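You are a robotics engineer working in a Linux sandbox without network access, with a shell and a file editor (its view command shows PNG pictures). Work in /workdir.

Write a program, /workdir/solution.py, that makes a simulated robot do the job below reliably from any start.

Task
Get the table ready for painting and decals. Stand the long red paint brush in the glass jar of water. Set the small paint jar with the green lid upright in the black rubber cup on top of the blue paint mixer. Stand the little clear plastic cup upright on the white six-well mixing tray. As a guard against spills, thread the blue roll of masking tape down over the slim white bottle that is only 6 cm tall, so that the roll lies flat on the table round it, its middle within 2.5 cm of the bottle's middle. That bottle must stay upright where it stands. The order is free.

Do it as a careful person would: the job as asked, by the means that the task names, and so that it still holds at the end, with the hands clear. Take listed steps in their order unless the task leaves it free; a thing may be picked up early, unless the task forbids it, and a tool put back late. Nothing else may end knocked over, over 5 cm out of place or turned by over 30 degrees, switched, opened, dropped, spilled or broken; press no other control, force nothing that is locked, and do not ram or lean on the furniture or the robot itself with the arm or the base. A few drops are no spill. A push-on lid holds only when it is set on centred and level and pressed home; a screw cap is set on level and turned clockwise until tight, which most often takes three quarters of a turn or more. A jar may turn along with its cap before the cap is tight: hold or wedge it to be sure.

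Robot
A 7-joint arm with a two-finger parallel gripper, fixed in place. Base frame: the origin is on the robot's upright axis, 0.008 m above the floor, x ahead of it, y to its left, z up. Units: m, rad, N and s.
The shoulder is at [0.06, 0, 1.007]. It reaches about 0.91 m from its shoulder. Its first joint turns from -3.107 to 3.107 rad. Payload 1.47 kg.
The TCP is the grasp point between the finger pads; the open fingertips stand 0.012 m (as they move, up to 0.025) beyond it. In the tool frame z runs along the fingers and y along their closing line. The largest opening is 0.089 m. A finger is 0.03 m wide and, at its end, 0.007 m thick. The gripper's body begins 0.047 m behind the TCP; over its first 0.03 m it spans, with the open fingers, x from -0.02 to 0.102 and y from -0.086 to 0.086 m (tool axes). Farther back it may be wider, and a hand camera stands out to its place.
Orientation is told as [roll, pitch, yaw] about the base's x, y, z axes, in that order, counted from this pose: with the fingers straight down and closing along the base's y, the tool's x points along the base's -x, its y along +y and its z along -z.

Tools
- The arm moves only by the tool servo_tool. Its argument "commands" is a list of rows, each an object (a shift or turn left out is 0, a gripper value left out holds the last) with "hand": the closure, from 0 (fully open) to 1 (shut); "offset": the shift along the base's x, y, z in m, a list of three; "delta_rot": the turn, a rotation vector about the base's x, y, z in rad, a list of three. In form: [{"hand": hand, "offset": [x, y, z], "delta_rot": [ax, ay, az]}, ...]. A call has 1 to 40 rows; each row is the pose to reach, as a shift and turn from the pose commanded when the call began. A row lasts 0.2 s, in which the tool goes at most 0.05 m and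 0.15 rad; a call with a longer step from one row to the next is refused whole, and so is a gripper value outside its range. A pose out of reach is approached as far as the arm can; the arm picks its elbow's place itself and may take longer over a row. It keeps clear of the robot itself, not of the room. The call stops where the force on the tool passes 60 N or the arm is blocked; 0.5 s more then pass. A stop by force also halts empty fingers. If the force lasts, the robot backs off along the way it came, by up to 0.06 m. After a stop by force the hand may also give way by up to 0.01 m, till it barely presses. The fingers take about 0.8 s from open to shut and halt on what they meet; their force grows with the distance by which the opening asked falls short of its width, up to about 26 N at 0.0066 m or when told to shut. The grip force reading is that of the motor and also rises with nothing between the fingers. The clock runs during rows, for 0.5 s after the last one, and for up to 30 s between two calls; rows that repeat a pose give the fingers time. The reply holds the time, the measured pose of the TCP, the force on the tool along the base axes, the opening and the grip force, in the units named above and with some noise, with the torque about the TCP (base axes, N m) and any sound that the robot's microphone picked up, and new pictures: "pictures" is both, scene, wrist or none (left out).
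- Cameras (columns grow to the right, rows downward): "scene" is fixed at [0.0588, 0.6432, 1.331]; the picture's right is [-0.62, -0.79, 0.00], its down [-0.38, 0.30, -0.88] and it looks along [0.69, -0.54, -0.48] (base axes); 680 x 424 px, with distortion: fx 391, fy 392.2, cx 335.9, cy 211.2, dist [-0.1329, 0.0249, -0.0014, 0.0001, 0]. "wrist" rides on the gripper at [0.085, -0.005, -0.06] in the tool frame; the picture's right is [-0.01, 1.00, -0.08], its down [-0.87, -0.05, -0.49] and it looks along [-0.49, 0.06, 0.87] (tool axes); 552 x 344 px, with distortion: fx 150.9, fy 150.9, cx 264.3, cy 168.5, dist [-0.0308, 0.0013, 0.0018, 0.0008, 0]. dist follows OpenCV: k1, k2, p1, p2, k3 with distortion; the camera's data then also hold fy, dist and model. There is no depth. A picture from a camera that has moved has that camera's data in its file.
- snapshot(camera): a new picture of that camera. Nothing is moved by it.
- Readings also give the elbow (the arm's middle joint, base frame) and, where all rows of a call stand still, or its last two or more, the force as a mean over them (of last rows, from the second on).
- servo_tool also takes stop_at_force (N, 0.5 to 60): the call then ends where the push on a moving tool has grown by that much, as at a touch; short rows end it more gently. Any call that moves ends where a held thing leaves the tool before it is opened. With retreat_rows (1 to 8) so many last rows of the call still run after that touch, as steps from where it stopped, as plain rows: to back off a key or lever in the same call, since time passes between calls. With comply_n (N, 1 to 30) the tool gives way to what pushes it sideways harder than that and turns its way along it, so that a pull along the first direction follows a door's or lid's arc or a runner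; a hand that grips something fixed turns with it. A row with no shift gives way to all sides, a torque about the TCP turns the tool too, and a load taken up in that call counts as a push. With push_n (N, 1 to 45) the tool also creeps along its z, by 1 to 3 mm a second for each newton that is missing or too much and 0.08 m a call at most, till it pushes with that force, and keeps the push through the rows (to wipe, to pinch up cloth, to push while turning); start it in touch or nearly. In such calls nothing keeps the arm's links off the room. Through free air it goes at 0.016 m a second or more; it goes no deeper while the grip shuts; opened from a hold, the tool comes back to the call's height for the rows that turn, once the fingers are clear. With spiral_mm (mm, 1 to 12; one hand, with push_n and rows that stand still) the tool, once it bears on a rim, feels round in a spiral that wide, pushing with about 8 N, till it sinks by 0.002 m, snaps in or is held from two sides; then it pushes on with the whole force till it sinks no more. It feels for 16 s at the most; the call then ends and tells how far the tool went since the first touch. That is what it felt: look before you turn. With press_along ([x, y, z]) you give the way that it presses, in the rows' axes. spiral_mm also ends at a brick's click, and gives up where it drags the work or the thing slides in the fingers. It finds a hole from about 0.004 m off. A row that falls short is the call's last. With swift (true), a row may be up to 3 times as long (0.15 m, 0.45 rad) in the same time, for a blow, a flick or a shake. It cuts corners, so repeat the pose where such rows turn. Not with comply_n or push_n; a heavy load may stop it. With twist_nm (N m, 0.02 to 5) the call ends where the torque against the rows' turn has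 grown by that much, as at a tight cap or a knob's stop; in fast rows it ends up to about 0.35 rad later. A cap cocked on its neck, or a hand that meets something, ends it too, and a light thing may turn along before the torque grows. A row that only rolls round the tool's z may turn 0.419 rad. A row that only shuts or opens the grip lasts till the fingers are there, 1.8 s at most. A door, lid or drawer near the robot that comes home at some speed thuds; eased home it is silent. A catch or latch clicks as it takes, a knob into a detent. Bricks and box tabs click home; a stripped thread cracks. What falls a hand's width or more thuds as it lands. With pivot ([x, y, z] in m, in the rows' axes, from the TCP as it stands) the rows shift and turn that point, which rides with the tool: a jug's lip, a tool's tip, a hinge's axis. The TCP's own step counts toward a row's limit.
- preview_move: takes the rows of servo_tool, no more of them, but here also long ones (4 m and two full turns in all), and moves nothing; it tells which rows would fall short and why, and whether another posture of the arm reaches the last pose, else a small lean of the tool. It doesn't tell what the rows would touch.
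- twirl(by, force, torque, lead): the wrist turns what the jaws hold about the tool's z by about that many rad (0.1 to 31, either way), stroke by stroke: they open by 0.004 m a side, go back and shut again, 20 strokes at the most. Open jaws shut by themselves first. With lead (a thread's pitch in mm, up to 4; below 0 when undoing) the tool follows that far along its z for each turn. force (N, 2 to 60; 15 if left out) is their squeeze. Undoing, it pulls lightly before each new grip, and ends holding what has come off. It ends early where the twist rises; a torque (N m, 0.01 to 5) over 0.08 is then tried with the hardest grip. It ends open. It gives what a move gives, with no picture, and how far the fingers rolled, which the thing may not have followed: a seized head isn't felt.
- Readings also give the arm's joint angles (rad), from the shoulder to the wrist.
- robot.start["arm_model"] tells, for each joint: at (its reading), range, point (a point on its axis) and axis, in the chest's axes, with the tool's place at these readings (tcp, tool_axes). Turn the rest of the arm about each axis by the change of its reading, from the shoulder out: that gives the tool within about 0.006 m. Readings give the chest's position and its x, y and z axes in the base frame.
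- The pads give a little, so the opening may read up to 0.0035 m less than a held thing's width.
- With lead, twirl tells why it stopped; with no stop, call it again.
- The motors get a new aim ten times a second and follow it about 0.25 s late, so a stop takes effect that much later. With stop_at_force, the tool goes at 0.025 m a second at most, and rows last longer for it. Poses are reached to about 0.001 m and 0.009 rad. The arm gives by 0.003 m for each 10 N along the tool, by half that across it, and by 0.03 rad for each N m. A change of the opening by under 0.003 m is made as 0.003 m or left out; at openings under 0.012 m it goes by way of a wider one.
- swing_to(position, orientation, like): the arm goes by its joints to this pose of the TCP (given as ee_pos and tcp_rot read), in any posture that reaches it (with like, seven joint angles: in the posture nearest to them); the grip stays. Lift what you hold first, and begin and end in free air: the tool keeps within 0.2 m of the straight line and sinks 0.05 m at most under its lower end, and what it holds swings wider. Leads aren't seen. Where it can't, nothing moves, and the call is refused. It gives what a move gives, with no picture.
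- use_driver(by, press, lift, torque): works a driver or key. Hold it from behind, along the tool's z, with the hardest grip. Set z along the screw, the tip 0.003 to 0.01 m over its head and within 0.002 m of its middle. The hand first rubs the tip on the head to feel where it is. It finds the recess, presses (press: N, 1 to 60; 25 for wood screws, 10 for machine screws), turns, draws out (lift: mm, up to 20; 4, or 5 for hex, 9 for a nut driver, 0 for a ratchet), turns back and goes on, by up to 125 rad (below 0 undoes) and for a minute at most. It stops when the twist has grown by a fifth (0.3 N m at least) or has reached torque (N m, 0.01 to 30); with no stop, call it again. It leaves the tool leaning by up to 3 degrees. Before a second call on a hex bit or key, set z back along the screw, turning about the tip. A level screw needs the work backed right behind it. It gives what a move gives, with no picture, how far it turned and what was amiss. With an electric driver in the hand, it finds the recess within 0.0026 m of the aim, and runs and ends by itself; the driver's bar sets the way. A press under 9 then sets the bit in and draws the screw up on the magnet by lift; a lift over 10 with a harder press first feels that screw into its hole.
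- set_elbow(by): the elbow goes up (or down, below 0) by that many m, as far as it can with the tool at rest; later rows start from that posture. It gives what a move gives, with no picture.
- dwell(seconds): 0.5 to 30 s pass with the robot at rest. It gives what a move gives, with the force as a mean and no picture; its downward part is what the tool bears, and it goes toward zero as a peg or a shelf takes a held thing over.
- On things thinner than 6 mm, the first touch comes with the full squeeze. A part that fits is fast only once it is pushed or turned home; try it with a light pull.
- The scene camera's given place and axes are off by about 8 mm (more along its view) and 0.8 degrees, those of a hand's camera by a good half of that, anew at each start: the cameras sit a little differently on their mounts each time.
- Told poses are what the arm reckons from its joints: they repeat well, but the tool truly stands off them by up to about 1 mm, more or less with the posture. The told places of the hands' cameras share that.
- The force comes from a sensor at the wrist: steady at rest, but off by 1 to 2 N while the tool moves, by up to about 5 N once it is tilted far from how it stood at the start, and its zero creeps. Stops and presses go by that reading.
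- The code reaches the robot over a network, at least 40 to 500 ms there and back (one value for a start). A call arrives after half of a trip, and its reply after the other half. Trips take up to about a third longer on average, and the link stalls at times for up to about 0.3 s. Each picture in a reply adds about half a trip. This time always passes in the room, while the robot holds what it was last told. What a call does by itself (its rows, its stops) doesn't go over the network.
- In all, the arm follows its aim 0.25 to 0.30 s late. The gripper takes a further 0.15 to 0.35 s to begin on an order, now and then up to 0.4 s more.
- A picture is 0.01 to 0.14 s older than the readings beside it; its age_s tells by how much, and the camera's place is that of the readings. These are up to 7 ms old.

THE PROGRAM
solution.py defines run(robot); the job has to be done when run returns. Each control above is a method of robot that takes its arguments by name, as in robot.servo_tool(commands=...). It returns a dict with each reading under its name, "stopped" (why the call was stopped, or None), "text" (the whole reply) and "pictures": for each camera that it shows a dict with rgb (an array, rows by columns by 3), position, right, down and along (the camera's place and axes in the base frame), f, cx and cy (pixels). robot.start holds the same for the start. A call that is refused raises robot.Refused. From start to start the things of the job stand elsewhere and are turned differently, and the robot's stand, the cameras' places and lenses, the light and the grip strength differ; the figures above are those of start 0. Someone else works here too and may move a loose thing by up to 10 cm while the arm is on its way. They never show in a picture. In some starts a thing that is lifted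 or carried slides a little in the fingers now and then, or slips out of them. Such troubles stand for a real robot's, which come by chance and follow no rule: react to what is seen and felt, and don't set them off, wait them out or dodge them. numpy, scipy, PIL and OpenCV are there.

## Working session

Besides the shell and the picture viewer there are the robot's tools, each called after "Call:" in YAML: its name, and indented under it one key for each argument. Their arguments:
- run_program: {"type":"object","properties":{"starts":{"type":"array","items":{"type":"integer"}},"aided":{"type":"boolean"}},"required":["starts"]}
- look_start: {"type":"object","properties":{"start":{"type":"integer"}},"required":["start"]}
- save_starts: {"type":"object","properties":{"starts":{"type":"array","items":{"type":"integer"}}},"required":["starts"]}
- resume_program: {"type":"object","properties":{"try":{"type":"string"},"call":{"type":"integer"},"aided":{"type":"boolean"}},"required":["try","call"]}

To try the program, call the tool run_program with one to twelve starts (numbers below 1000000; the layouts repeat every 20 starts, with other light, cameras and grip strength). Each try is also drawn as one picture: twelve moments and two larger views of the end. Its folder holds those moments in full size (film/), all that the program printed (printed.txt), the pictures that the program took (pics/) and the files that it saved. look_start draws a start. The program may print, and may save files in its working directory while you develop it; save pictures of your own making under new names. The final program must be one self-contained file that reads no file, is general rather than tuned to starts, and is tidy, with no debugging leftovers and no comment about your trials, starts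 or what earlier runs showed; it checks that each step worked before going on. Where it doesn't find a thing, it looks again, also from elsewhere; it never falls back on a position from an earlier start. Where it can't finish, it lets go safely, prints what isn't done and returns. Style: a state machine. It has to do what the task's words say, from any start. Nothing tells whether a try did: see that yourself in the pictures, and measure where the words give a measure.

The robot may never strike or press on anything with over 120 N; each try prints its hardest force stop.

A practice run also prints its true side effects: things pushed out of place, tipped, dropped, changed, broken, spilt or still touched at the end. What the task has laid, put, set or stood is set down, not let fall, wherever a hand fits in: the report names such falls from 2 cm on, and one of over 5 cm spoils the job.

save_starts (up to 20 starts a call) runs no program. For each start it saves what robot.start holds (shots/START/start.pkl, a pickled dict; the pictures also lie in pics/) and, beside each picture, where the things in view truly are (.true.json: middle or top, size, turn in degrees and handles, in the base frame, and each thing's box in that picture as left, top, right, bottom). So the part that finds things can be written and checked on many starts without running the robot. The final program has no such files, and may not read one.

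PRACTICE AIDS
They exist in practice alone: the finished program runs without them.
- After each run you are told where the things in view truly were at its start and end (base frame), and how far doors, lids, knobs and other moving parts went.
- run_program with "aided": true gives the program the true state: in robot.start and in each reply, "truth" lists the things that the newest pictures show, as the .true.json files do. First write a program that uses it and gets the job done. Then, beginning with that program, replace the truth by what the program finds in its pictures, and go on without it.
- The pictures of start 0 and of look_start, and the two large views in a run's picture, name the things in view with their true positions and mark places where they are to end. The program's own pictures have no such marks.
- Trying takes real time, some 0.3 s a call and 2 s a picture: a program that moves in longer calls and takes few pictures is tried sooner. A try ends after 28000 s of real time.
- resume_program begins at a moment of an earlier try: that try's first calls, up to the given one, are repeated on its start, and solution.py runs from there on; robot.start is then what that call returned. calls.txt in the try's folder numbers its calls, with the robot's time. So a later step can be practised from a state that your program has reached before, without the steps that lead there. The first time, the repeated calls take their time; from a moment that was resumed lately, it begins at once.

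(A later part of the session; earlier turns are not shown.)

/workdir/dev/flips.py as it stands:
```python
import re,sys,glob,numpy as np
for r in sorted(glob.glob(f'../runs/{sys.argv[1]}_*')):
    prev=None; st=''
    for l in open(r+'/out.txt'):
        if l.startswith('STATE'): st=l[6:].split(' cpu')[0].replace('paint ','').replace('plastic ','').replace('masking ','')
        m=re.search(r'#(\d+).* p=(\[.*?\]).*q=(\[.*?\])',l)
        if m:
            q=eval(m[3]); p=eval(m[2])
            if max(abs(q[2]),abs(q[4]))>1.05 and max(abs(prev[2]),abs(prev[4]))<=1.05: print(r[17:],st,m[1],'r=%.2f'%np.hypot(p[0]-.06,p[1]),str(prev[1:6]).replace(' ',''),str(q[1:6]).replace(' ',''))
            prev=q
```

Call:
run_program:
  starts: [41,42,3,15,44,45,46,47,48,49]
  aided: true

```text
start 41: the program ran to its end; ended at 254 s after 131 calls; force stops 0; side effects: none; picture: runs/017_start41/film.png
truly, at the start (base frame, m): paint brush middle [0.546, -0.085, 0.767], turned 140.0 degrees; rinsing jar middle [0.822, -0.023, 0.805], turned -58.0 degrees; paint jar middle [0.603, 0.053, 0.784], turned -62.0 degrees; rubber cup of the mixer top [0.674, -0.061, 0.847], turned -48.0 degrees; mixing cup middle [0.435, 0.103, 0.783], turned 158.0 degrees; six-well mixing tray middle [0.724, 0.414, 0.769], turned 169.0 degrees; masking tape middle [0.496, 0.196, 0.776], turned -48.0 degrees; white work table top [0.327, 0.515, 0.764], turned -48.0 degrees; decal solution bottle middle [0.615, 0.169, 0.794], turned -48.0 degrees; mixer switch middle [0.649, -0.124, 0.796], turned to -14.0 degrees (shut -14.0, open 14.0); mixer cup middle [0.674, -0.061, 0.846], slid to -0.0 (shut 0.0, open 0.004); paint mixer middle [0.674, -0.061, 0.8], turned -48.0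 degrees
truly, at the end (base frame, m): paint brush middle [0.839, -0.026, 0.838], turned 172.0 degrees; rinsing jar middle [0.822, -0.023, 0.805], turned -58.0 degrees; paint jar middle [0.673, -0.061, 0.867], turned -62.0 degrees; rubber cup of the mixer top [0.674, -0.061, 0.847], turned -48.0 degrees; mixing cup middle [0.706, 0.417, 0.793], turned 122.0 degrees; six-well mixing tray middle [0.724, 0.414, 0.769], turned 169.0 degrees; masking tape middle [0.617, 0.153, 0.776], turned -64.0 degrees; white work table top [0.327, 0.515, 0.764], turned -48.0 degrees; decal solution bottle middle [0.615, 0.169, 0.794], turned -48.0 degrees; bottle cap middle [0.615, 0.169, 0.822], turned -48.0 degrees; jar lid middle [0.673, -0.061, 0.885], turned -62.0 degrees; model seat middle [0.455, 0.27, 0.777], turned 129.0 degrees; mixer cup middle [0.674, -0.061, 0.846], slid to -0.0 (shut 0.0, open 0.004); front seat base middle [0.335, 0.248, 0.769], turned 14.0 degrees; model seat middle [0.474, 0.284, 0.777], turned 122.0 degrees; seat painting stick middle [0.463, 0.277, 0.765], turned 36.0 degrees
truly, parts that move: mixer switch turns from -14 (shut) to 14 (open) degrees: -14 at the start, -14 to -14 on the way, -14 at the end; mixer cup slides from 0 (shut) to 4 (open) mm: -0 at the start, -0 to 0.4 on the way, -0 at the end; nipper handle turns from 0 (shut) to 19 (open) degrees: -0 at the start, -0 to -0 on the way, -0 at the end; desk lamp switch slides from 0 (shut) to 2 (open) mm: -0 at the start, -0 to -0 on the way, -0 at the end

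start 42: the program ran to its end; ended at 365 s after 181 calls; force stops 0; side effects: none; picture: runs/017_start42/film.png
truly, at the start (base frame, m): paint brush middle [0.315, -0.249, 0.765], turned 80.0 degrees; rinsing jar middle [0.481, -0.598, 0.803], turned -95.0 degrees; paint jar middle [0.37, -0.401, 0.782], turned -108.0 degrees; rubber cup of the mixer top [0.361, -0.521, 0.845], turned -93.0 degrees; mixing cup middle [0.283, -0.144, 0.78], turned -140.0 degrees; six-well mixing tray middle [0.692, -0.207, 0.767], turned -90.0 degrees; masking tape middle [0.418, -0.214, 0.774], turned -93.0 degrees; white work table top [0.528, 0.131, 0.762], turned -93.0 degrees; decal solution bottle middle [0.482, -0.317, 0.792], turned -93.0 degrees; brush cap middle [0.47, 0.073, 0.8], turned -29.0 degrees; cement bottle middle [0.47, 0.073, 0.791], turned -29.0 degrees; sprue nippers middle [0.418, -0.032, 0.768], turned -93.0 degrees; nipper handle middle [0.428, -0.064, 0.768], turned to -0.0 degrees (shut 0.0, open 19.0); spare wheel carrier middle [0.408, 0.055, 0.765], turned -93.0 degrees; front seat base middle [0.374, 0.002, 0.767], turned 4.0 degrees; half-round file middle [0.364, 0.043, 0.766], turned -137.0 degrees
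truly, at the end (base frame, m): paint brush middle [0.487, -0.615, 0.836], turned 118.0 degrees; rinsing jar middle [0.481, -0.598, 0.803], turned -95.0 degrees; paint jar middle [0.361, -0.519, 0.865], turned -120.0 degrees; rubber cup of the mixer top [0.361, -0.521, 0.844], turned -93.0 degrees; mixing cup middle [0.691, -0.225, 0.79], turned 12.0 degrees; six-well mixing tray middle [0.692, -0.207, 0.767], turned -90.0 degrees; masking tape middle [0.492, -0.304, 0.774], turned -67.0 degrees; white work table top [0.528, 0.131, 0.762], turned -93.0 degrees; decal solution bottle middle [0.482, -0.317, 0.792], turned -93.0 degrees; bottle cap middle [0.482, -0.317, 0.82], turned -93.0 degrees; jar lid middle [0.361, -0.519, 0.882], turned -120.0 degrees; model seat middle [0.443, -0.132, 0.774], turned 84.0 degrees; mixer cup middle [0.361, -0.521, 0.843], slid to -0.0 (shut 0.0, open 0.004); model seat middle [0.465, -0.136, 0.774], turned 77.0 degrees; seat painting stick middle [0.453, -0.134, 0.763], turned -9.0 degrees; model seat middle [0.488, -0.14, 0.774], turned 82.0 degrees
truly, parts that move: nipper handle turns from 0 (shut) to 19 (open) degrees: -0 at the start, -0 to -0 on the way, -0 at the end; mixer cup slides from 0 (shut) to 4 (open) mm: -0 at the start, -0 to 0.2 on the way, -0 at the end; mixer switch turns from -14 (shut) to 14 (open) degrees: -14 at the start, -14 to -14 on the way, -14 at the end; desk lamp switch slides from 0 (shut) to 2 (open) mm: -0 at the start, -0 to -0 on the way, -0 at the end
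align: the held thing left the tool; the commanded pose is now the measured one

start 3: the program ran to its end; ended at 321 s after 148 calls; force stops 0; side effects: none; picture: runs/017_start3/film.png
truly, at the start (base frame, m): paint brush middle [0.508, 0.094, 0.77], turned -28.0 degrees; rinsing jar middle [0.811, 0.102, 0.808], turned -49.0 degrees; paint jar middle [0.574, 0.141, 0.788], turned -46.0 degrees; rubber cup of the mixer top [0.678, 0.05, 0.85], turned -40.0 degrees; mixing cup middle [0.409, 0.182, 0.786], turned 67.0 degrees; six-well mixing tray middle [0.594, 0.492, 0.772], turned -147.0 degrees; masking tape middle [0.466, 0.281, 0.78], turned -40.0 degrees; decal solution bottle middle [0.588, 0.27, 0.798], turned -40.0 degrees; mixer switch middle [0.661, -0.016, 0.799], turned to -14.0 degrees (shut -14.0, open 14.0); mixer cup middle [0.678, 0.05, 0.849], slid to -0.0 (shut 0.0, open 0.004)
truly, at the end (base frame, m): paint brush middle [0.829, 0.103, 0.842], turned -179.0 degrees; rinsing jar middle [0.811, 0.102, 0.808], turned -49.0 degrees; paint jar middle [0.677, 0.051, 0.871], turned -58.0 degrees; rubber cup of the mixer top [0.678, 0.05, 0.85], turned -40.0 degrees; mixing cup middle [0.577, 0.483, 0.796], turned 44.0 degrees; six-well mixing tray middle [0.595, 0.492, 0.772], turned -147.0 degrees; masking tape middle [0.596, 0.253, 0.78], turned -52.0 degrees; white work table top [0.256, 0.575, 0.767], turned -40.0 degrees; decal solution bottle middle [0.588, 0.27, 0.798], turned -40.0 degrees; bottle cap middle [0.588, 0.27, 0.825], turned -40.0 degrees; jar lid middle [0.677, 0.051, 0.888], turned -58.0 degrees; mixer cup middle [0.678, 0.05, 0.849], slid to -0.0 (shut 0.0, open 0.004); model seat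 middle [0.416, 0.349, 0.78], turned 137.0 degrees; front seat base middle [0.3, 0.311, 0.773], turned 22.0 degrees; seat painting stick middle [0.423, 0.356, 0.768], turned 44.0 degrees; model seat middle [0.432, 0.365, 0.78], turned 130.0 degrees
truly, parts that move: mixer switch turns from -14 (shut) to 14 (open) degrees: -14 at the start, -14 to -14 on the way, -14 at the end; mixer cup slides from 0 (shut) to 4 (open) mm: -0 at the start, -0 to -0 on the way, -0 at the end; nipper handle turns from 0 (shut) to 19 (open) degrees: -0 at the start, -0 to -0 on the way, -0 at the end; desk lamp switch slides from 0 (shut) to 2 (open) mm: -0 at the start, -0 to -0 on the way, -0 at the end

start 15: the program ran to its end; ended at 369 s after 155 calls; force stops 0; side effects: none; picture: runs/017_start15/film.png
truly, at the start (base frame, m): paint brush middle [0.298, -0.249, 0.77], turned 115.0 degrees; rinsing jar middle [0.516, -0.546, 0.807], turned -92.0 degrees; paint jar middle [0.392, -0.35, 0.787], turned -77.0 degrees; rubber cup of the mixer top [0.396, -0.482, 0.849], turned -90.0 degrees; mixing cup middle [0.405, -0.297, 0.785], turned 110.0 degrees; six-well mixing tray middle [0.709, -0.062, 0.771], turned -107.0 degrees; masking tape middle [0.436, -0.172, 0.779], turned -90.0 degrees; white work table top [0.526, 0.178, 0.766], turned -90.0 degrees; decal solution bottle middle [0.506, -0.272, 0.797], turned -90.0 degrees; mixer switch middle [0.334, -0.511, 0.798], turned to -14.0 degrees (shut -14.0, open 14.0); mixer cup middle [0.396, -0.482, 0.848], slid to -0.0 (shut 0.0, open 0.004); jar lid middle [0.392, -0.35, 0.804], turned -77.0 degrees; paint mixer middle [0.396, -0.482, 0.803], turned -90.0 degrees
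truly, at the end (base frame, m): paint brush middle [0.524, -0.563, 0.841], turned 123.0 degrees; rinsing jar middle [0.516, -0.546, 0.807], turned -92.0 degrees; paint jar middle [0.396, -0.48, 0.87], turned -41.0 degrees; rubber cup of the mixer top [0.396, -0.482, 0.849], turned -90.0 degrees; mixing cup middle [0.713, -0.045, 0.795], turned -172.0 degrees; six-well mixing tray middle [0.709, -0.062, 0.771], turned -107.0 degrees; masking tape middle [0.495, -0.285, 0.779], turned -117.0 degrees; white work table top [0.526, 0.178, 0.766], turned -90.0 degrees; decal solution bottle middle [0.506, -0.272, 0.797], turned -90.0 degrees; bottle cap middle [0.506, -0.272, 0.824], turned -90.0 degrees; jar lid middle [0.396, -0.48, 0.887], turned -41.0 degrees; mixer cup middle [0.396, -0.482, 0.848], slid to -0.0 (shut 0.0, open 0.004); model seat middle [0.456, -0.089, 0.779], turned 87.0 degrees; model seat middle [0.479, -0.091, 0.779], turned 80.0 degrees; seat painting stick middle [0.466, -0.09, 0.767], turned -6.0 degrees; model seat middle [0.502, -0.094, 0.779], turned 85.0 degrees
truly, parts that move: mixer switch turns from -14 (shut) to 14 (open) degrees: -14 at the start, -14 to -14 on the way, -14 at the end; mixer cup slides from 0 (shut) to 4 (open) mm: -0 at the start, -0 to 0.1 on the way, -0 at the end; nipper handle turns from 0 (shut) to 19 (open) degrees: -0 at the start, -0 to -0 on the way, -0 at the end; desk lamp switch slides from 0 (shut) to 2 (open) mm: -0 at the start, -0 to -0 on the way, -0 at the end
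align: stopped in row 6: the held thing left the tool; the commanded pose is now the measured one

start 44: the program ran to its end; ended at 294 s after 133 calls; force stops 0; side effects: none; picture: runs/017_start44/film.png
truly, at the start (base frame, m): paint brush middle [0.423, 0.084, 0.755], turned -54.0 degrees; rinsing jar middle [0.751, 0.043, 0.793], turned -64.0 degrees; paint jar middle [0.533, 0.1, 0.772], turned -63.0 degrees; rubber cup of the mixer top [0.62, -0.005, 0.835], turned -45.0 degrees; mixing cup middle [0.338, 0.114, 0.771], turned 24.0 degrees; six-well mixing tray middle [0.569, 0.491, 0.757], turned -13.0 degrees; masking tape middle [0.427, 0.241, 0.764], turned -45.0 degrees; white work table top [0.241, 0.551, 0.752], turned -45.0 degrees; decal solution bottle middle [0.548, 0.221, 0.782], turned -45.0 degrees; jar lid middle [0.533, 0.1, 0.79], turned -63.0 degrees; bottle cap middle [0.548, 0.221, 0.81], turned -45.0 degrees; mixer cup middle [0.62, -0.005, 0.834], slid to -0.0 (shut 0.0, open 0.004); front seat base middle [0.264, 0.284, 0.757], turned 17.0 degrees; jar lid middle [0.511, 0.355, 0.79], turned -30.0 degrees; model seat middle [0.413, 0.349, 0.765], turned 137.0 degrees; paint mixer middle [0.62, -0.005, 0.788], turned -45.0 degrees
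truly, at the end (base frame, m): paint brush middle [0.768, 0.039, 0.827], turned 171.0 degrees; rinsing jar middle [0.751, 0.043, 0.793], turned -64.0 degrees; paint jar middle [0.619, -0.004, 0.855], turned -75.0 degrees; rubber cup of the mixer top [0.62, -0.005, 0.835], turned -45.0 degrees; mixing cup middle [0.55, 0.495, 0.781], turned -168.0 degrees; six-well mixing tray middle [0.569, 0.491, 0.757], turned -13.0 degrees; masking tape middle [0.552, 0.206, 0.764], turned -83.0 degrees; white work table top [0.241, 0.551, 0.752], turned -45.0 degrees; decal solution bottle middle [0.548, 0.221, 0.782], turned -45.0 degrees; bottle cap middle [0.548, 0.221, 0.81], turned -45.0 degrees; jar lid middle [0.619, -0.004, 0.873], turned -75.0 degrees; mixer cup middle [0.62, -0.005, 0.834], slid to -0.0 (shut 0.0, open 0.004); paint mixer middle [0.62, -0.005, 0.788], turned -45.0 degrees; mixer switch middle [0.599, -0.07, 0.784], turned to -14.0 degrees (shut -14.0, open 14.0); jar lid middle [0.511, 0.355, 0.79], turned -30.0 degrees; model seat middle [0.413, 0.349, 0.765], turned 137.0 degrees
truly, parts that move: mixer cup slides from 0 (shut) to 4 (open) mm: -0 at the start, -0 to 0.8 on the way, -0 at the end; mixer switch turns from -14 (shut) to 14 (open) degrees: -14 at the start, -14 to -14 on the way, -14 at the end; nipper handle turns from 0 (shut) to 19 (open) degrees: -0 at the start, -0 to -0 on the way, -0 at the end; desk lamp switch slides from 0 (shut) to 2 (open) mm: -0 at the start, -0 to -0 on the way, -0 at the end

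start 45: the program ran to its end; ended at 284 s after 137 calls; force stops 0; side effects: none; picture: runs/017_start45/film.png
truly, at the start (base frame, m): paint brush middle [0.45, 0.034, 0.773], turned 139.0 degrees; rinsing jar middle [0.764, -0.032, 0.811], turned -37.0 degrees; paint jar middle [0.544, 0.046, 0.79], turned -44.0 degrees; rubber cup of the mixer top [0.63, -0.058, 0.853], turned -50.0 degrees; mixing cup middle [0.338, 0.137, 0.789], turned -29.0 degrees; six-well mixing tray middle [0.678, 0.379, 0.775], turned -138.0 degrees; masking tape middle [0.463, 0.206, 0.783], turned -50.0 degrees; white work table top [0.308, 0.532, 0.77], turned -50.0 degrees; decal solution bottle middle [0.58, 0.174, 0.8], turned -50.0 degrees; jar lid middle [0.544, 0.046, 0.808], turned -44.0 degrees; bottle cap middle [0.58, 0.174, 0.828], turned -50.0 degrees; mixer cup middle [0.63, -0.058, 0.852], slid to -0.0 (shut 0.0, open 0.004); paint mixer middle [0.63, -0.058, 0.806], turned -50.0 degrees; model seat middle [0.414, 0.278, 0.783], turned 134.0 degrees; front seat base middle [0.304, 0.265, 0.775], turned 12.0 degrees; model seat middle [0.431, 0.293, 0.783], turned 127.0 degrees
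truly, at the end (base frame, m): paint brush middle [0.782, -0.036, 0.844], turned 168.0 degrees; rinsing jar middle [0.764, -0.032, 0.811], turned -37.0 degrees; paint jar middle [0.629, -0.058, 0.873], turned -44.0 degrees; rubber cup of the mixer top [0.63, -0.058, 0.853], turned -50.0 degrees; mixing cup middle [0.692, 0.39, 0.799], turned 127.0 degrees; six-well mixing tray middle [0.678, 0.379, 0.775], turned -138.0 degrees; masking tape middle [0.584, 0.155, 0.783], turned -63.0 degrees; white work table top [0.308, 0.532, 0.77], turned -50.0 degrees; decal solution bottle middle [0.58, 0.174, 0.8], turned -50.0 degrees; bottle cap middle [0.58, 0.174, 0.828], turned -50.0 degrees; jar lid middle [0.629, -0.058, 0.891], turned -44.0 degrees; mixer cup middle [0.63, -0.058, 0.852], slid to -0.0 (shut 0.0, open 0.004); model seat middle [0.414, 0.278, 0.783], turned 134.0 degrees; paint mixer middle [0.63, -0.058, 0.806], turned -50.0 degrees; model seat middle [0.431, 0.293, 0.783], turned 127.0 degrees; seat painting stick middle [0.421, 0.285, 0.771], turned 41.0 degrees
truly, parts that move: mixer cup slides from 0 (shut) to 4 (open) mm: -0 at the start, -0 to 0.3 on the way, -0 at the end; mixer switch turns from -14 (shut) to 14 (open) degrees: -14 at the start, -14 to -14 on the way, -14 at the end; nipper handle turns from 0 (shut) to 19 (open) degrees: -0 at the start, -0 to -0 on the way, -0 at the end; desk lamp switch slides from 0 (shut) to 2 (open) mm: -0 at the start, -0 to -0 on the way, -0 at the end

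start 46: the program ran to its end; ended at 351 s after 167 calls; force stops 0; side effects: none; picture: runs/017_start46/film.png
truly, at the start (base frame, m): paint brush middle [0.401, 0.058, 0.761], turned 134.0 degrees; rinsing jar middle [0.733, 0.1, 0.798], turned -44.0 degrees; paint jar middle [0.52, 0.143, 0.778], turned -25.0 degrees; rubber cup of the mixer top [0.6, 0.049, 0.84], turned -40.0 degrees; mixing cup middle [0.344, 0.171, 0.776], turned 54.0 degrees; six-well mixing tray middle [0.554, 0.488, 0.762], turned 167.0 degrees; masking tape middle [0.388, 0.278, 0.77], turned -40.0 degrees; white work table top [0.177, 0.571, 0.757], turned -40.0 degrees; decal solution bottle middle [0.509, 0.268, 0.788], turned -40.0 degrees; bottle cap middle [0.509, 0.268, 0.815], turned -40.0 degrees; jar lid middle [0.462, 0.398, 0.795], turned -25.0 degrees; model seat middle [0.337, 0.346, 0.77], turned 137.0 degrees; model seat middle [0.354, 0.362, 0.77], turned 130.0 degrees; jar lid middle [0.52, 0.143, 0.795], turned -25.0 degrees; model seat middle [0.37, 0.378, 0.77], turned 135.0 degrees; seat painting stick middle [0.344, 0.354, 0.758], turned 44.0 degrees
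truly, at the end (base frame, m): paint brush middle [0.75, 0.1, 0.832], turned 177.0 degrees; rinsing jar middle [0.733, 0.1, 0.798], turned -44.0 degrees; paint jar middle [0.599, 0.049, 0.861], turned -26.0 degrees; rubber cup of the mixer top [0.6, 0.049, 0.84], turned -40.0 degrees; mixing cup middle [0.536, 0.492, 0.786], turned 6.0 degrees; six-well mixing tray middle [0.554, 0.488, 0.762], turned 167.0 degrees; masking tape middle [0.515, 0.253, 0.77], turned -82.0 degrees; white work table top [0.177, 0.571, 0.757], turned -40.0 degrees; decal solution bottle middle [0.509, 0.268, 0.788], turned -40.0 degrees; bottle cap middle [0.509, 0.268, 0.815], turned -40.0 degrees; jar lid middle [0.599, 0.049, 0.878], turned -26.0 degrees; mixer cup middle [0.6, 0.049, 0.839], slid to -0.0 (shut 0.0, open 0.004); paint mixer middle [0.6, 0.049, 0.794], turned -40.0 degrees; model seat middle [0.337, 0.346, 0.77], turned 137.0 degrees; mixer switch middle [0.584, -0.018, 0.789], turned to -14.0 degrees (shut -14.0, open 14.0); model seat middle [0.354, 0.362, 0.77], turned 130.0 degrees
truly, parts that move: mixer cup slides from 0 (shut) to 4 (open) mm: -0 at the start, -0 to 0.2 on the way, -0 at the end; mixer switch turns from -14 (shut) to 14 (open) degrees: -14 at the start, -14 to -14 on the way, -14 at the end; nipper handle turns from 0 (shut) to 19 (open) degrees: -0 at the start, -0 to -0 on the way, -0 at the end; desk lamp switch slides from 0 (shut) to 2 (open) mm: -0 at the start, -0 to -0 on the way, -0 at the end

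start 47: the program ran to its end; ended at 263 s after 131 calls; force stops 0; side effects: none; picture: runs/017_start47/film.png
truly, at the start (base frame, m): paint brush middle [0.466, 0.094, 0.765], turned -44.0 degrees; rinsing jar middle [0.748, 0.114, 0.803], turned -29.0 degrees; paint jar middle [0.539, 0.14, 0.782], turned -31.0 degrees; rubber cup of the mixer top [0.627, 0.06, 0.845], turned -42.0 degrees; mixing cup middle [0.46, 0.178, 0.781], turned -60.0 degrees; six-well mixing tray middle [0.569, 0.552, 0.767], turned 64.0 degrees; masking tape middle [0.423, 0.297, 0.775], turned -42.0 degrees; white work table top [0.223, 0.598, 0.762], turned -42.0 degrees; decal solution bottle middle [0.545, 0.282, 0.792], turned -42.0 degrees; jar lid middle [0.539, 0.14, 0.8], turned -31.0 degrees; bottle cap middle [0.545, 0.282, 0.82], turned -42.0 degrees; mixer cup middle [0.627, 0.06, 0.844], slid to -0.0 (shut 0.0, open 0.004); paint mixer middle [0.627, 0.06, 0.798], turned -42.0 degrees; front seat base middle [0.258, 0.333, 0.767], turned 20.0 degrees; model seat middle [0.375, 0.367, 0.775], turned 135.0 degrees; model seat middle [0.392, 0.383, 0.775], turned 128.0 degrees
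truly, at the end (base frame, m): paint brush middle [0.766, 0.114, 0.836], turned 177.0 degrees; rinsing jar middle [0.748, 0.114, 0.803], turned -29.0 degrees; paint jar middle [0.625, 0.06, 0.865], turned -43.0 degrees; rubber cup of the mixer top [0.627, 0.06, 0.845], turned -42.0 degrees; mixing cup middle [0.576, 0.567, 0.791], turned 12.0 degrees; six-well mixing tray middle [0.569, 0.552, 0.767], turned 64.0 degrees; masking tape middle [0.551, 0.266, 0.775], turned -56.0 degrees; white work table top [0.223, 0.598, 0.762], turned -42.0 degrees; decal solution bottle middle [0.545, 0.282, 0.792], turned -42.0 degrees; jar lid middle [0.625, 0.06, 0.883], turned -43.0 degrees; bottle cap middle [0.545, 0.282, 0.82], turned -42.0 degrees; mixer cup middle [0.627, 0.06, 0.844], slid to -0.0 (shut 0.0, open 0.004); paint mixer middle [0.627, 0.06, 0.798], turned -42.0 degrees; model seat middle [0.375, 0.367, 0.775], turned 135.0 degrees; mixer switch middle [0.608, -0.006, 0.794], turned to -14.0 degrees (shut -14.0, open 14.0); model seat middle [0.392, 0.383, 0.775], turned 128.0 degrees
truly, parts that move: mixer cup slides from 0 (shut) to 4 (open) mm: -0 at the start, -0 to 0.4 on the way, -0 at the end; mixer switch turns from -14 (shut) to 14 (open) degrees: -14 at the start, -14 to -14 on the way, -14 at the end; nipper handle turns from 0 (shut) to 19 (open) degrees: -0 at the start, -0 to -0 on the way, -0 at the end; desk lamp switch slides from 0 (shut) to 2 (open) mm: -0 at the start, -0 to -0 on the way, -0 at the end

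start 48: the program ran to its end; ended at 283 s after 137 calls; force stops 0; side effects: none; picture: runs/017_start48/film.png
truly, at the start (base frame, m): paint brush middle [0.506, -0.112, 0.754], turned 122.0 degrees; rinsing jar middle [0.776, -0.087, 0.792], turned -69.0 degrees; paint jar middle [0.555, 0.004, 0.772], turned -67.0 degrees; rubber cup of the mixer top [0.632, -0.116, 0.834], turned -51.0 degrees; mixing cup middle [0.334, 0.149, 0.77], turned 61.0 degrees; six-well mixing tray middle [0.611, 0.422, 0.756], turned 75.0 degrees; masking tape middle [0.467, 0.149, 0.764], turned -51.0 degrees; decal solution bottle middle [0.584, 0.116, 0.782], turned -51.0 degrees; mixer cup middle [0.632, -0.116, 0.833], slid to -0.0 (shut 0.0, open 0.004); jar lid middle [0.555, 0.004, 0.789], turned -67.0 degrees; paint mixer middle [0.632, -0.116, 0.788], turned -51.0 degrees
truly, at the end (base frame, m): paint brush middle [0.793, -0.093, 0.826], turned 164.0 degrees; rinsing jar middle [0.776, -0.087, 0.792], turned -69.0 degrees; paint jar middle [0.63, -0.116, 0.855], turned -79.0 degrees; rubber cup of the mixer top [0.632, -0.116, 0.834], turned -51.0 degrees; mixing cup middle [0.605, 0.405, 0.78], turned 144.0 degrees; six-well mixing tray middle [0.611, 0.422, 0.756], turned 75.0 degrees; masking tape middle [0.58, 0.131, 0.764], turned -15.0 degrees; white work table top [0.315, 0.477, 0.751], turned -51.0 degrees; decal solution bottle middle [0.584, 0.116, 0.782], turned -51.0 degrees; bottle cap middle [0.584, 0.116, 0.809], turned -51.0 degrees; jar lid middle [0.63, -0.116, 0.872], turned -79.0 degrees; mixer cup middle [0.632, -0.116, 0.833], slid to -0.0 (shut 0.0, open 0.004); model seat middle [0.43, 0.226, 0.764], turned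 126.0 degrees; model seat middle [0.449, 0.238, 0.764], turned 119.0 degrees; seat painting stick middle [0.438, 0.231, 0.752], turned 33.0 degrees; paint mixer middle [0.632, -0.116, 0.788], turned -51.0 degrees
truly, parts that move: mixer cup slides from 0 (shut) to 4 (open) mm: -0 at the start, -0 to 0.8 on the way, -0 at the end; mixer switch turns from -14 (shut) to 14 (open) degrees: -14 at the start, -14 to -14 on the way, -14 at the end; nipper handle turns from 0 (shut) to 19 (open) degrees: -0 at the start, -0 to -0 on the way, -0 at the end; desk lamp switch slides from 0 (shut) to 2 (open) mm: -0 at the start, -0 to -0 on the way, -0 at the end

start 49: the program ran to its end; ended at 324 s after 133 calls; force stops 0; side effects: none; picture: runs/017_start49/film.png
truly, at the start (base frame, m): paint brush middle [0.333, 0.3, 0.763], turned -19.0 degrees; rinsing jar middle [0.559, 0.478, 0.8], turned -19.0 degrees; paint jar middle [0.376, 0.377, 0.78], turned 1.0 degrees; rubber cup of the mixer top [0.492, 0.357, 0.842], turned -5.0 degrees; mixing cup middle [0.093, 0.301, 0.778], turned -155.0 degrees; six-well mixing tray middle [0.228, 0.722, 0.764], turned -114.0 degrees; masking tape middle [0.186, 0.421, 0.771], turned -5.0 degrees; white work table top [-0.156, 0.539, 0.759], turned -5.0 degrees; decal solution bottle middle [0.291, 0.483, 0.79], turned -5.0 degrees; brush cap middle [-0.099, 0.48, 0.798], turned 59.0 degrees; cement bottle middle [-0.099, 0.48, 0.788], turned 59.0 degrees; sprue nippers middle [0.004, 0.425, 0.766], turned -5.0 degrees; spare wheel carrier middle [-0.083, 0.417, 0.763], turned -5.0 degrees; nipper handle middle [0.037, 0.434, 0.766], turned to -0.0 degrees (shut 0.0, open 19.0); front seat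 base middle [-0.03, 0.382, 0.765], turned 92.0 degrees; half-round file middle [-0.072, 0.373, 0.764], turned -48.0 degrees
truly, at the end (base frame, m): paint brush middle [0.574, 0.487, 0.834], turned -148.0 degrees; rinsing jar middle [0.559, 0.478, 0.8], turned -19.0 degrees; paint jar middle [0.49, 0.356, 0.863], turned -11.0 degrees; rubber cup of the mixer top [0.492, 0.357, 0.842], turned -5.0 degrees; mixing cup middle [0.236, 0.74, 0.788], turned -23.0 degrees; six-well mixing tray middle [0.228, 0.722, 0.764], turned -114.0 degrees; masking tape middle [0.302, 0.475, 0.771], turned -31.0 degrees; white work table top [-0.156, 0.539, 0.759], turned -5.0 degrees; decal solution bottle middle [0.291, 0.483, 0.79], turned -5.0 degrees; bottle cap middle [0.291, 0.483, 0.817], turned -5.0 degrees; jar lid middle [0.49, 0.356, 0.88], turned -11.0 degrees; mixer cup middle [0.492, 0.357, 0.841], slid to -0.0 (shut 0.0, open 0.004); paint mixer middle [0.492, 0.357, 0.796], turned -5.0 degrees; mixer switch middle [0.517, 0.293, 0.791], turned to -14.0 degrees (shut -14.0, open 14.0); model seat middle [0.104, 0.475, 0.772], turned 179.0 degrees; jar lid middle [0.177, 0.562, 0.797], turned 10.0 degrees
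truly, parts that move: nipper handle turns from 0 (shut) to 19 (open) degrees: -0 at the start, -0 to -0 on the way, -0 at the end; mixer cup slides from 0 (shut) to 4 (open) mm: -0 at the start, -0 to 0.1 on the way, -0 at the end; mixer switch turns from -14 (shut) to 14 (open) degrees: -14 at the start, -14 to -14 on the way, -14 at the end; desk lamp switch slides from 0 (shut) to 2 (open) mm: -0 at the start, -0 to -0 on the way, -0 at the end
```

```bash
cd /workdir/dev; cp sol.py v017.py; cat res.py; python res.py 017; python flips.py 017; grep -h MEM ../runs/017*/out.txt | tr '\n' ' '; cat ../runs/017_start42/printed.txt; ls ../runs/017_start42
```

```text
# per run: troubles, retries, final truth
import sys,re,glob
for d in sorted(glob.glob(f'/workdir/runs/{sys.argv[1]}_start*'),key=lambda d:int(d.split('start')[1])):
    try: T=open(d+'/out.txt').read()
    except OSError: continue
    S=re.findall(r'STATE (\w+):(.*?) ?cpu',T); from collections import Counter
    rep={f'{a}:{b.split()[-1]}':n for (a,b),n in Counter(S).items() if n>1 and a in('align','grasp','locate')}
    Q=[eval(q) for q in re.findall(r'q=(\[.*?\])',T)]
    jar=re.search(r'STATE set_down:paint jar(.*?)STATE',T,re.S)
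    print(d[14:],rep,'jarcalls',jar and jar[1].count('#'),'j3,j5',max(abs(q[2]) for q in Q),max(abs(q[4]) for q in Q),'None:',[x.split()[-1] for x in re.findall(r'(?:spot|in_place) (.*?) ?None',T) if x],'inpl',T.count('in_place None'),re.findall(r'MEM \d+',T),set(re.findall(r'thud|click',T)) or '')
017_start3 {} jarcalls 3 j3,j5 0.4 1.6 None: ['bottle'] inpl 0 ['MEM 255'] 
017_start15 {'locate:brush': 2, 'grasp:brush': 2, 'align:brush': 2} jarcalls 3 j3,j5 0.4 1.3 None: [] inpl 1 ['MEM 253'] 
017_start41 {} jarcalls 3 j3,j5 0.4 1.4 None: [] inpl 0 ['MEM 253'] 
017_start42 {'locate:brush': 3, 'grasp:brush': 3, 'align:brush': 2} jarcalls 3 j3,j5 0.7 1.3 None: [] inpl 2 ['MEM 250'] 
017_start44 {} jarcalls 3 j3,j5 0.7 1.5 None: [] inpl 0 ['MEM 252'] 
017_start45 {} jarcalls 3 j3,j5 2.4 3.0 None: [] inpl 0 ['MEM 255'] 
017_start46 {} jarcalls 3 j3,j5 0.7 1.6 None: ['lamp', 'jar'] inpl 0 ['MEM 307'] 
017_start47 {} jarcalls 3 j3,j5 0.5 1.5 None: [] inpl 0 ['MEM 254'] 
017_start48 {} jarcalls 3 j3,j5 1.1 1.3 None: [] inpl 0 ['MEM 260'] 
017_start49 {} jarcalls 3 j3,j5 2.3 1.5 None: [] inpl 0 ['MEM 263'] 
15 align:brush 60 r=0.54 [-0.2,0.0,2.8,-0.1,-0.3] [0.3,0.0,2.2,1.3,-1.0]
3 align:brush 38 r=0.59 [-0.3,-0.0,2.8,0.1,-0.2] [0.5,-0.1,1.8,1.6,-1.0]
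41 align:brush 36 r=0.59 [-0.2,0.0,2.8,-0.0,-0.3] [0.5,-0.2,2.0,1.4,-0.9]
42 align:brush 84 r=0.57 [-0.2,-0.0,2.8,-0.1,-0.3] [0.4,0.0,2.1,1.3,-1.0]
44 align:brush 36 r=0.53 [-0.2,-0.0,2.8,0.0,-0.3] [0.4,0.0,2.2,1.5,-1.1]
45 align:brush 40 r=0.55 [0.1,0.0,2.4,-0.0,0.7] [0.0,0.2,2.2,-1.5,1.0]
45 choose:cup 94 r=0.38 [0.9,0.8,1.2,-0.7,0.9] [0.8,2.4,2.6,-0.7,1.0]
46 align:brush 52 r=0.52 [-0.2,-0.0,2.8,0.1,-0.3] [0.5,0.1,2.0,1.6,-1.2]
47 align:brush 36 r=0.53 [-0.2,-0.0,2.8,0.0,-0.3] [0.4,0.0,2.1,1.5,-1.1]
48 align:brush 36 r=0.54 [-0.2,-0.0,2.8,0.0,-0.3] [0.4,0.0,2.2,1.3,-1.0]
48 grasp:cup 75 r=0.31 [-0.4,0.9,2.8,-0.0,0.6] [-0.3,1.1,2.8,-0.2,0.4]
49 align:brush 36 r=0.53 [-0.2,-0.0,2.8,0.0,-0.3] [0.4,0.1,2.1,1.5,-1.1]
49 choose:cup 90 r=0.38 [1.0,0.8,1.1,-0.9,0.9] [0.9,2.3,2.6,-0.8,1.0]
MEM 253 MEM 255 MEM 253 MEM 250 MEM 252 MEM 255 MEM 307 MEM 254 MEM 260 MEM 263 align: the held thing left the tool; the commanded pose is now the measured one
calls.txt
film
film.png
log.jsonl
out.txt
pics
printed.txt
solution.py
```

View /workdir/runs/017_start42/film.png

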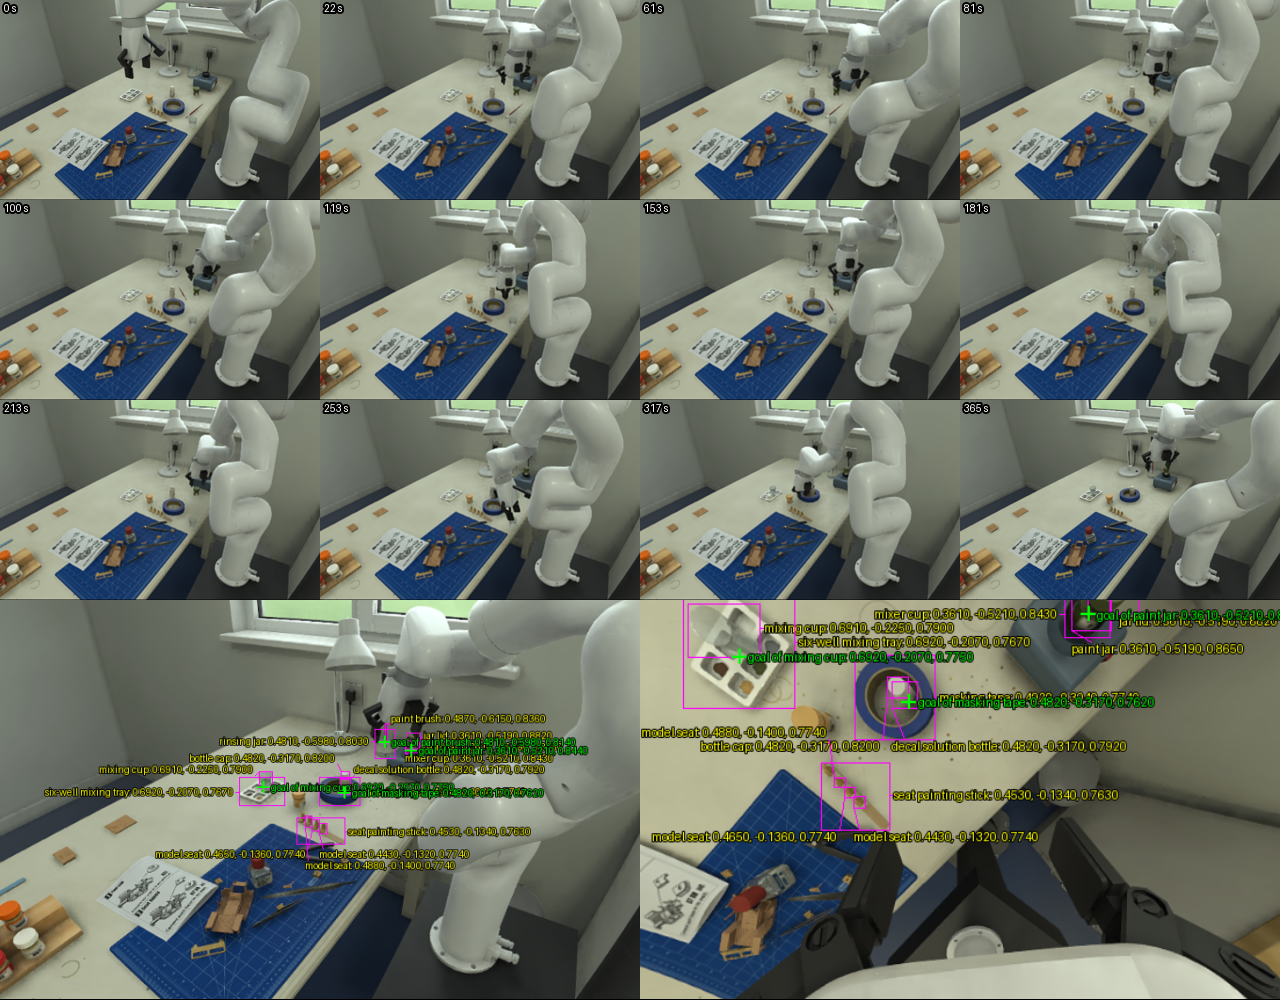

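```bash
cd /workdir/dev; grep -n "STATE verify:paint jar" -A26 ../runs/017_start45/out.txt | cut -c1-170 | head -5; echo ...; grep -n "#8[6-9] \|#9[0-7] " ../runs/017_start45/out.txt | cut -c1-170; echo; grep -v "#" ../runs/017_start46/out.txt | head -32 | cut -c1-150; echo; grep -n "None" -B3 -A3 ../runs/017_start3/out.txt | cut -c1-150
```

```text
127:STATE verify:paint jar cpu=27
128-   #70 servo t=152.4 p=[0.627, -0.0579, 0.9689] F=[-0.4, -0.4, 0.0] w=0.0888 g=0.1 q=[0.0, 0.1, -0.2, 2.0, 0.1, 0.7, -0.2]   
129-   #71 servo t=153.2 p=[0.627, -0.0579, 0.9689] F=[-0.6, -0.3, -0.1] w=0.0888 g=0.1 q=[0.0, 0.1, -0.2, 2.0, 0.1, 0.7, -0.2] PIC  
130-  in_place paint jar s=0.90 m=[0.6295, -0.0578, 0.875] tilt=0 yaw=0 sc=1.00 ERR=[0.0, 0.0, 2.0] ttilt=0
131-STATE choose:paint jar cpu=27
...
158:   #86 servo t=184.1 p=[0.6441, 0.3558, 0.8425] F=[-0.2, -0.8, 0.3] w=0.0375 g=9.6 q=[-0.1, 0.8, 0.8, 1.6, -0.8, 0.7, 0.4] PIC  
163:   #87 servo t=185.6 p=[0.6889, 0.3882, 0.8416] F=[-0.3, -0.8, 0.2] w=0.0375 g=10.3 q=[0.1, 1.0, 0.7, 1.3, -0.8, 0.8, 0.3]   
164:   #88 servo t=186.7 p=[0.689, 0.3884, 0.8336] F=[0.0, -0.8, 0.3] w=0.0375 g=10.4 q=[0.1, 1.0, 0.7, 1.3, -0.8, 0.8, 0.3]   
165:   #89 servo t=189.6 p=[0.6893, 0.3884, 0.8201] F=[0.1, -1.1, 0.9] w=0.0375 g=10.4 q=[0.1, 1.0, 0.7, 1.3, -0.8, 0.7, 0.3]  stopped in row 11: the force on the tool ch
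167:   #90 servo t=191.6 p=[0.6893, 0.3883, 0.8201] F=[0.1, -1.0, 0.2] w=0.0581 g=0.1 q=[0.1, 1.0, 0.7, 1.3, -0.8, 0.7, 0.3]   
168:   #91 servo t=193.2 p=[0.6889, 0.3888, 0.8903] F=[0.0, -0.9, -0.3] w=0.0581 g=0.0 q=[0.1, 0.9, 0.8, 1.2, -0.7, 0.9, 0.3]   
170:   #92 servo t=195.7 p=[0.6893, 0.3885, 0.8898] F=[0.0, -0.8, -0.1] w=0.0888 g=0.1 q=[0.1, 0.9, 0.8, 1.2, -0.7, 0.9, 0.3]   
171:   #93 servo t=196.5 p=[0.6893, 0.3885, 0.8898] F=[0.0, -0.7, 0.0] w=0.0888 g=0.1 q=[0.1, 0.9, 0.8, 1.2, -0.7, 0.9, 0.3] PIC  
174:   #94 servo t=201.0 p=[0.433, 0.0709, 0.9967] F=[-0.2, -0.5, 0.0] w=0.0888 g=0.1 q=[-2.1, 0.8, 2.4, 2.6, -0.7, 1.0, 0.6]   
175:   #95 swing t=205.0 p=[0.4329, 0.0698, 0.9969] F=[-0.2, -0.7, 0.0] w=0.0888 g=0.0 q=[0.2, -0.6, -0.0, 2.6, 0.0, 0.8, -0.0]   
177:   #96 servo t=207.3 p=[0.4799, 0.1641, 0.9301] F=[-0.1, 0.2, 0.3] w=0.0888 g=0.0 q=[0.3, -0.0, 0.1, 2.2, -0.0, 1.0, 0.0]   
178:   #97 servo t=208.1 p=[0.4798, 0.164, 0.9299] F=[-0.2, 0.0, 0.3] w=0.0888 g=0.0 q=[0.3, -0.0, 0.1, 2.2, -0.0, 1.0, 0.0] PIC  

STATE orient: cpu=0
     weak masking tape s=0.21 m=[0.2455, 0.3347, 0.829] tilt=0 yaw=0 sc=1.04 ERR=[-142.0, 57.0, 59.0] ttilt=0
     weak paint mixer s=0.27 m=[0.5384, 0.1079, 0.8628] tilt=0 yaw=0 sc=1.00
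     weak paint mixer s=0.34 m=[0.558, 0.0841, 0.8626] tilt=0 yaw=0 sc=1.00 ERR=[-42.0, 35.0, 69.0] ttilt=0
STATE measure: cpu=4
  calibrate ([2.7, -1.3, -3.5, -1.1, -0.2, 0.9], 0.7635)
  spot  masking tape s=0.96 m=[0.3875, 0.274, 0.7757] tilt=0 yaw=0 sc=0.98 ERR=[-1.0, -4.0, 6.0] ttilt=0
  spot  paint mixer s=0.66 m=[0.5944, 0.0505, 0.8095] tilt=0 yaw=0 sc=1.00
STATE survey: cpu=6
  calibrate ([3.5, -0.5, -3.7, 7.8, -6.6, 0.9], 0.7647)
     weak lamp s=0.52 m=[0.8114, 0.2375, 0.7772] tilt=0 yaw=0 sc=1.00
  spot lamp None
  spot  paint mixer s=0.50 m=[0.5947, 0.0527, 0.8107] tilt=0 yaw=0 sc=1.00
  spot  glass jar s=0.56 m=[0.7253, 0.1034, 0.8057] tilt=0 yaw=0 sc=1.00 ERR=[-8.0, 3.0, 8.0] ttilt=0
  spot  mixing tray s=0.49 m=[0.5524, 0.4784, 0.7697] tilt=0 yaw=166 sc=1.00 ERR=[-2.0, -10.0, 8.0] ttilt=0
  spot  white bottle s=0.44 m=[0.5091, 0.2676, 0.7957] tilt=0 yaw=0 sc=1.00 ERR=[0.0, -0.0, 8.0] ttilt=0
  spot  masking tape s=0.89 m=[0.3896, 0.2759, 0.7769] tilt=0 yaw=0 sc=0.98 ERR=[2.0, -2.0, 7.0] ttilt=0
     weak paint jar s=0.55 m=[0.5183, 0.1456, 0.7867] tilt=0 yaw=0 sc=1.00 ERR=[-2.0, 3.0, 9.0] ttilt=0
  spot paint jar None
  spot  plastic cup s=0.55 m=[0.3451, 0.1729, 0.7832] tilt=0 yaw=0 sc=1.00 ERR=[1.0, 2.0, 7.0] ttilt=0
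  spot  paint brush s=0.75 m=[0.4025, 0.0613, 0.7677] tilt=90 yaw=134 sc=1.00 ERR=[1.0, 3.0, 7.0] ttilt=1
  spot  lamp s=0.59 m=[0.8075, 0.2466, 0.7772] tilt=0 yaw=0 sc=1.00
STATE choose: cpu=27
STATE locate:paint brush cpu=27
  spot  paint brush s=0.76 m=[0.403, 0.0607, 0.7677] tilt=90 yaw=134 sc=1.00 ERR=[2.0, 3.0, 7.0] ttilt=1
STATE approach:paint brush cpu=28
  seat [0.7326, 0.1023, 0.8876, -0.348, -1.138, -0.2968] cost=0.023
  grip [0.424, 0.038, 0.79, 0.0, 0.0, -0.912] False awk=0.000 clut=0.50
  spot  paint brush s=0.85 m=[0.4056, 0.0547, 0.7677] tilt=90 yaw=134 sc=1.00 ERR=[5.0, -3.0, 7.0] ttilt=1
  seat [0.7326, 0.1023, 0.8876, -0.348, -1.138, -0.2968] cost=0.023
  grip [0.427, 0.032, 0.79, 0.0, 0.0, -0.897] False awk=0.000 clut=0.50
  spot  paint brush s=0.88 m=[0.4048, 0.0554, 0.7677] tilt=90 yaw=134 sc=1.00 ERR=[4.0, -3.0, 7.0] ttilt=1

36-  spot  glass jar s=0.71 m=[0.8098, 0.1034, 0.8116] tilt=0 yaw=0 sc=1.00 ERR=[-1.0, 1.0, 4.0] ttilt=0
37-  spot  mixing tray s=0.52 m=[0.5917, 0.4913, 0.7756] tilt=0 yaw=32 sc=1.00 ERR=[-2.0, -1.0, 4.0] ttilt=0
38-     weak white bottle s=0.40 m=[0.5871, 0.2713, 0.8016] tilt=0 yaw=0 sc=1.00 ERR=[-1.0, 1.0, 4.0] ttilt=0
39:  spot white bottle None
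40-  spot  masking tape s=0.97 m=[0.4657, 0.2813, 0.7828] tilt=0 yaw=0 sc=1.05 ERR=[-0.0, 0.0, 3.0] ttilt=0
41-  spot  paint jar s=0.70 m=[0.5726, 0.1431, 0.7926] tilt=0 yaw=0 sc=1.00 ERR=[-1.0, 2.0, 5.0] ttilt=0
42-  spot  plastic cup s=0.66 m=[0.4099, 0.1831, 0.7891] tilt=0 yaw=0 sc=1.00 ERR=[1.0, 1.0, 3.0] ttilt=0
```

```bash
cd /workdir/dev; grep -v "#" ../runs/017_start42/out.txt | sed -n 18,75p | cut -c1-160
```

```text
STATE choose: cpu=23
STATE locate:paint brush cpu=23
  spot  paint brush s=0.90 m=[0.3156, -0.2477, 0.7626] tilt=90 yaw=80 sc=1.00 ERR=[1.0, 1.0, -2.0] ttilt=1
STATE approach:paint brush cpu=24
  seat [0.4859, -0.6075, 0.8825, -0.1176, -1.1842, -0.099] cost=0.020
  grip [0.31, -0.278, 0.785, 0.0, 0.0, -0.907] False awk=0.000 clut=0.00
  spot  paint brush s=0.89 m=[0.3162, -0.2462, 0.7626] tilt=90 yaw=80 sc=1.00 ERR=[1.0, 3.0, -2.0] ttilt=1
STATE grasp:paint brush cpu=24
STATE lift:paint brush cpu=24
  inspect paint brush s=0.00 m=[0.316, -0.2462, 0.7949] tilt=90 yaw=80 sc=1.00 ERR=[0.0, 3.0, -0.0] ttilt=1 in tool [-0.031, 0.0, 0.0215] [-1.0, -0.0, -0.0]
STATE align:paint brush cpu=24
  seat [0.486, -0.6082, 0.8846, -0.1171, -1.1842, -0.0985] cost=0.020
PRINT align: the held thing left the tool; the commanded pose is now the measured one
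STATE recover:paint brush cpu=24
STATE let_go:paint brush cpu=24
STATE choose:paint brush cpu=24
STATE locate:paint brush cpu=24
  spot  glass jar s=0.69 m=[0.4874, -0.5994, 0.8029] tilt=0 yaw=0 sc=1.00 ERR=[6.0, -1.0, -0.0] ttilt=0
  in_place None
  spot  paint brush s=0.85 m=[0.4483, -0.3773, 0.7649] tilt=90 yaw=133 sc=1.00 ERR=[0.0, -0.0, 1.0] ttilt=150
STATE approach:paint brush cpu=26
  grip [0.411, -0.337, 0.787, 0.0, 0.0, -0.057] True awk=0.012 clut=0.00
  spot  paint brush s=0.94 m=[0.4472, -0.3756, 0.7649] tilt=90 yaw=133 sc=1.00 ERR=[-1.0, 1.0, 1.0] ttilt=150
STATE grasp:paint brush cpu=26
STATE lift:paint brush cpu=26
  inspect paint brush s=0.00 m=[0.447, -0.3756, 0.7944] tilt=90 yaw=133 sc=1.00 ERR=[-1.0, 1.0, 0.0] ttilt=150 in tool [0.0548, -0.0, 0.0216] [-1.0, -0.0, 0.0]
  handy [0.312, -0.234, 0.786, 0.002, -0.0, -0.073] 0.0
STATE put_back:paint brush cpu=28
STATE lower:paint brush cpu=28
STATE let_go:paint brush cpu=28
STATE choose:paint brush cpu=28
STATE locate:paint brush cpu=28
  spot  glass jar s=0.81 m=[0.4806, -0.5993, 0.8028] tilt=0 yaw=0 sc=1.00 ERR=[-0.0, -1.0, -0.0] ttilt=0
  in_place None
  spot  paint brush s=0.90 m=[0.3492, -0.2735, 0.7648] tilt=90 yaw=133 sc=1.00 ERR=[-1.0, 1.0, 1.0] ttilt=150
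STATE approach:paint brush cpu=30
  seat [0.4842, -0.6057, 0.8848, -0.1176, -1.1842, -0.099] cost=0.020
  grip [0.37, -0.296, 0.787, 0.0, 0.0, -0.059] False awk=0.006 clut=0.00
  spot  paint brush s=0.92 m=[0.3499, -0.2741, 0.7648] tilt=90 yaw=133 sc=1.00 ERR=[-0.0, 1.0, 1.0] ttilt=150
STATE grasp:paint brush cpu=30
STATE lift:paint brush cpu=30
  inspect paint brush s=0.00 m=[0.3501, -0.2739, 0.7945] tilt=90 yaw=133 sc=1.00 ERR=[-1.0, 1.0, 1.0] ttilt=150 in tool [-0.0305, 0.0, 0.0215] [-1.0, -0.0, 0.0]
STATE align:paint brush cpu=30
  seat [0.4842, -0.6058, 0.8845, -0.1175, -1.1842, -0.0989] cost=0.020
  inspect paint brush s=0.00 m=[0.3987, -0.4616, 0.9555] tilt=158 yaw=94 sc=1.00 ERR=[-0.0, 2.0, 1.0] ttilt=109 in tool [-0.0305, 0.0, 0.0215] [-1.0, -0.0, 0.0]
  spot  glass jar s=0.77 m=[0.4807, -0.5998, 0.8031] tilt=0 yaw=0 sc=1.00 ERR=[-0.0, -2.0, 0.0] ttilt=0
  seat [0.4843, -0.6062, 0.8845, -0.1175, -1.1842, -0.0989] cost=0.020
STATE set_down:paint brush cpu=30
STATE release:paint brush cpu=30
STATE verify:paint brush cpu=30
  in_place paint brush s=0.89 m=[0.4837, -0.6085, 0.842] tilt=163 yaw=120 sc=1.00 ERR=[-3.0, 6.0, 6.0] ttilt=114
STATE choose:paint brush cpu=30
STATE locate:paint jar cpu=30
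  spot  paint jar s=0.90 m=[0.3707, -0.4014, 0.7841] tilt=0 yaw=0 sc=1.00 ERR=[1.0, -0.0, 2.0] ttilt=0
STATE approach:paint jar cpu=31
  seat [0.36, -0.52, 0.8908, 0.0001, -0.3, 0.0003] cost=0.006
  seat [0.3596, -0.5193, 0.8904, 0.0001, -0.42, 0.0003] cost=0.007
  grip [0.369, -0.4, 0.808, 0.022, -0.299, 0.075] False awk=0.000 clut=0.00
```

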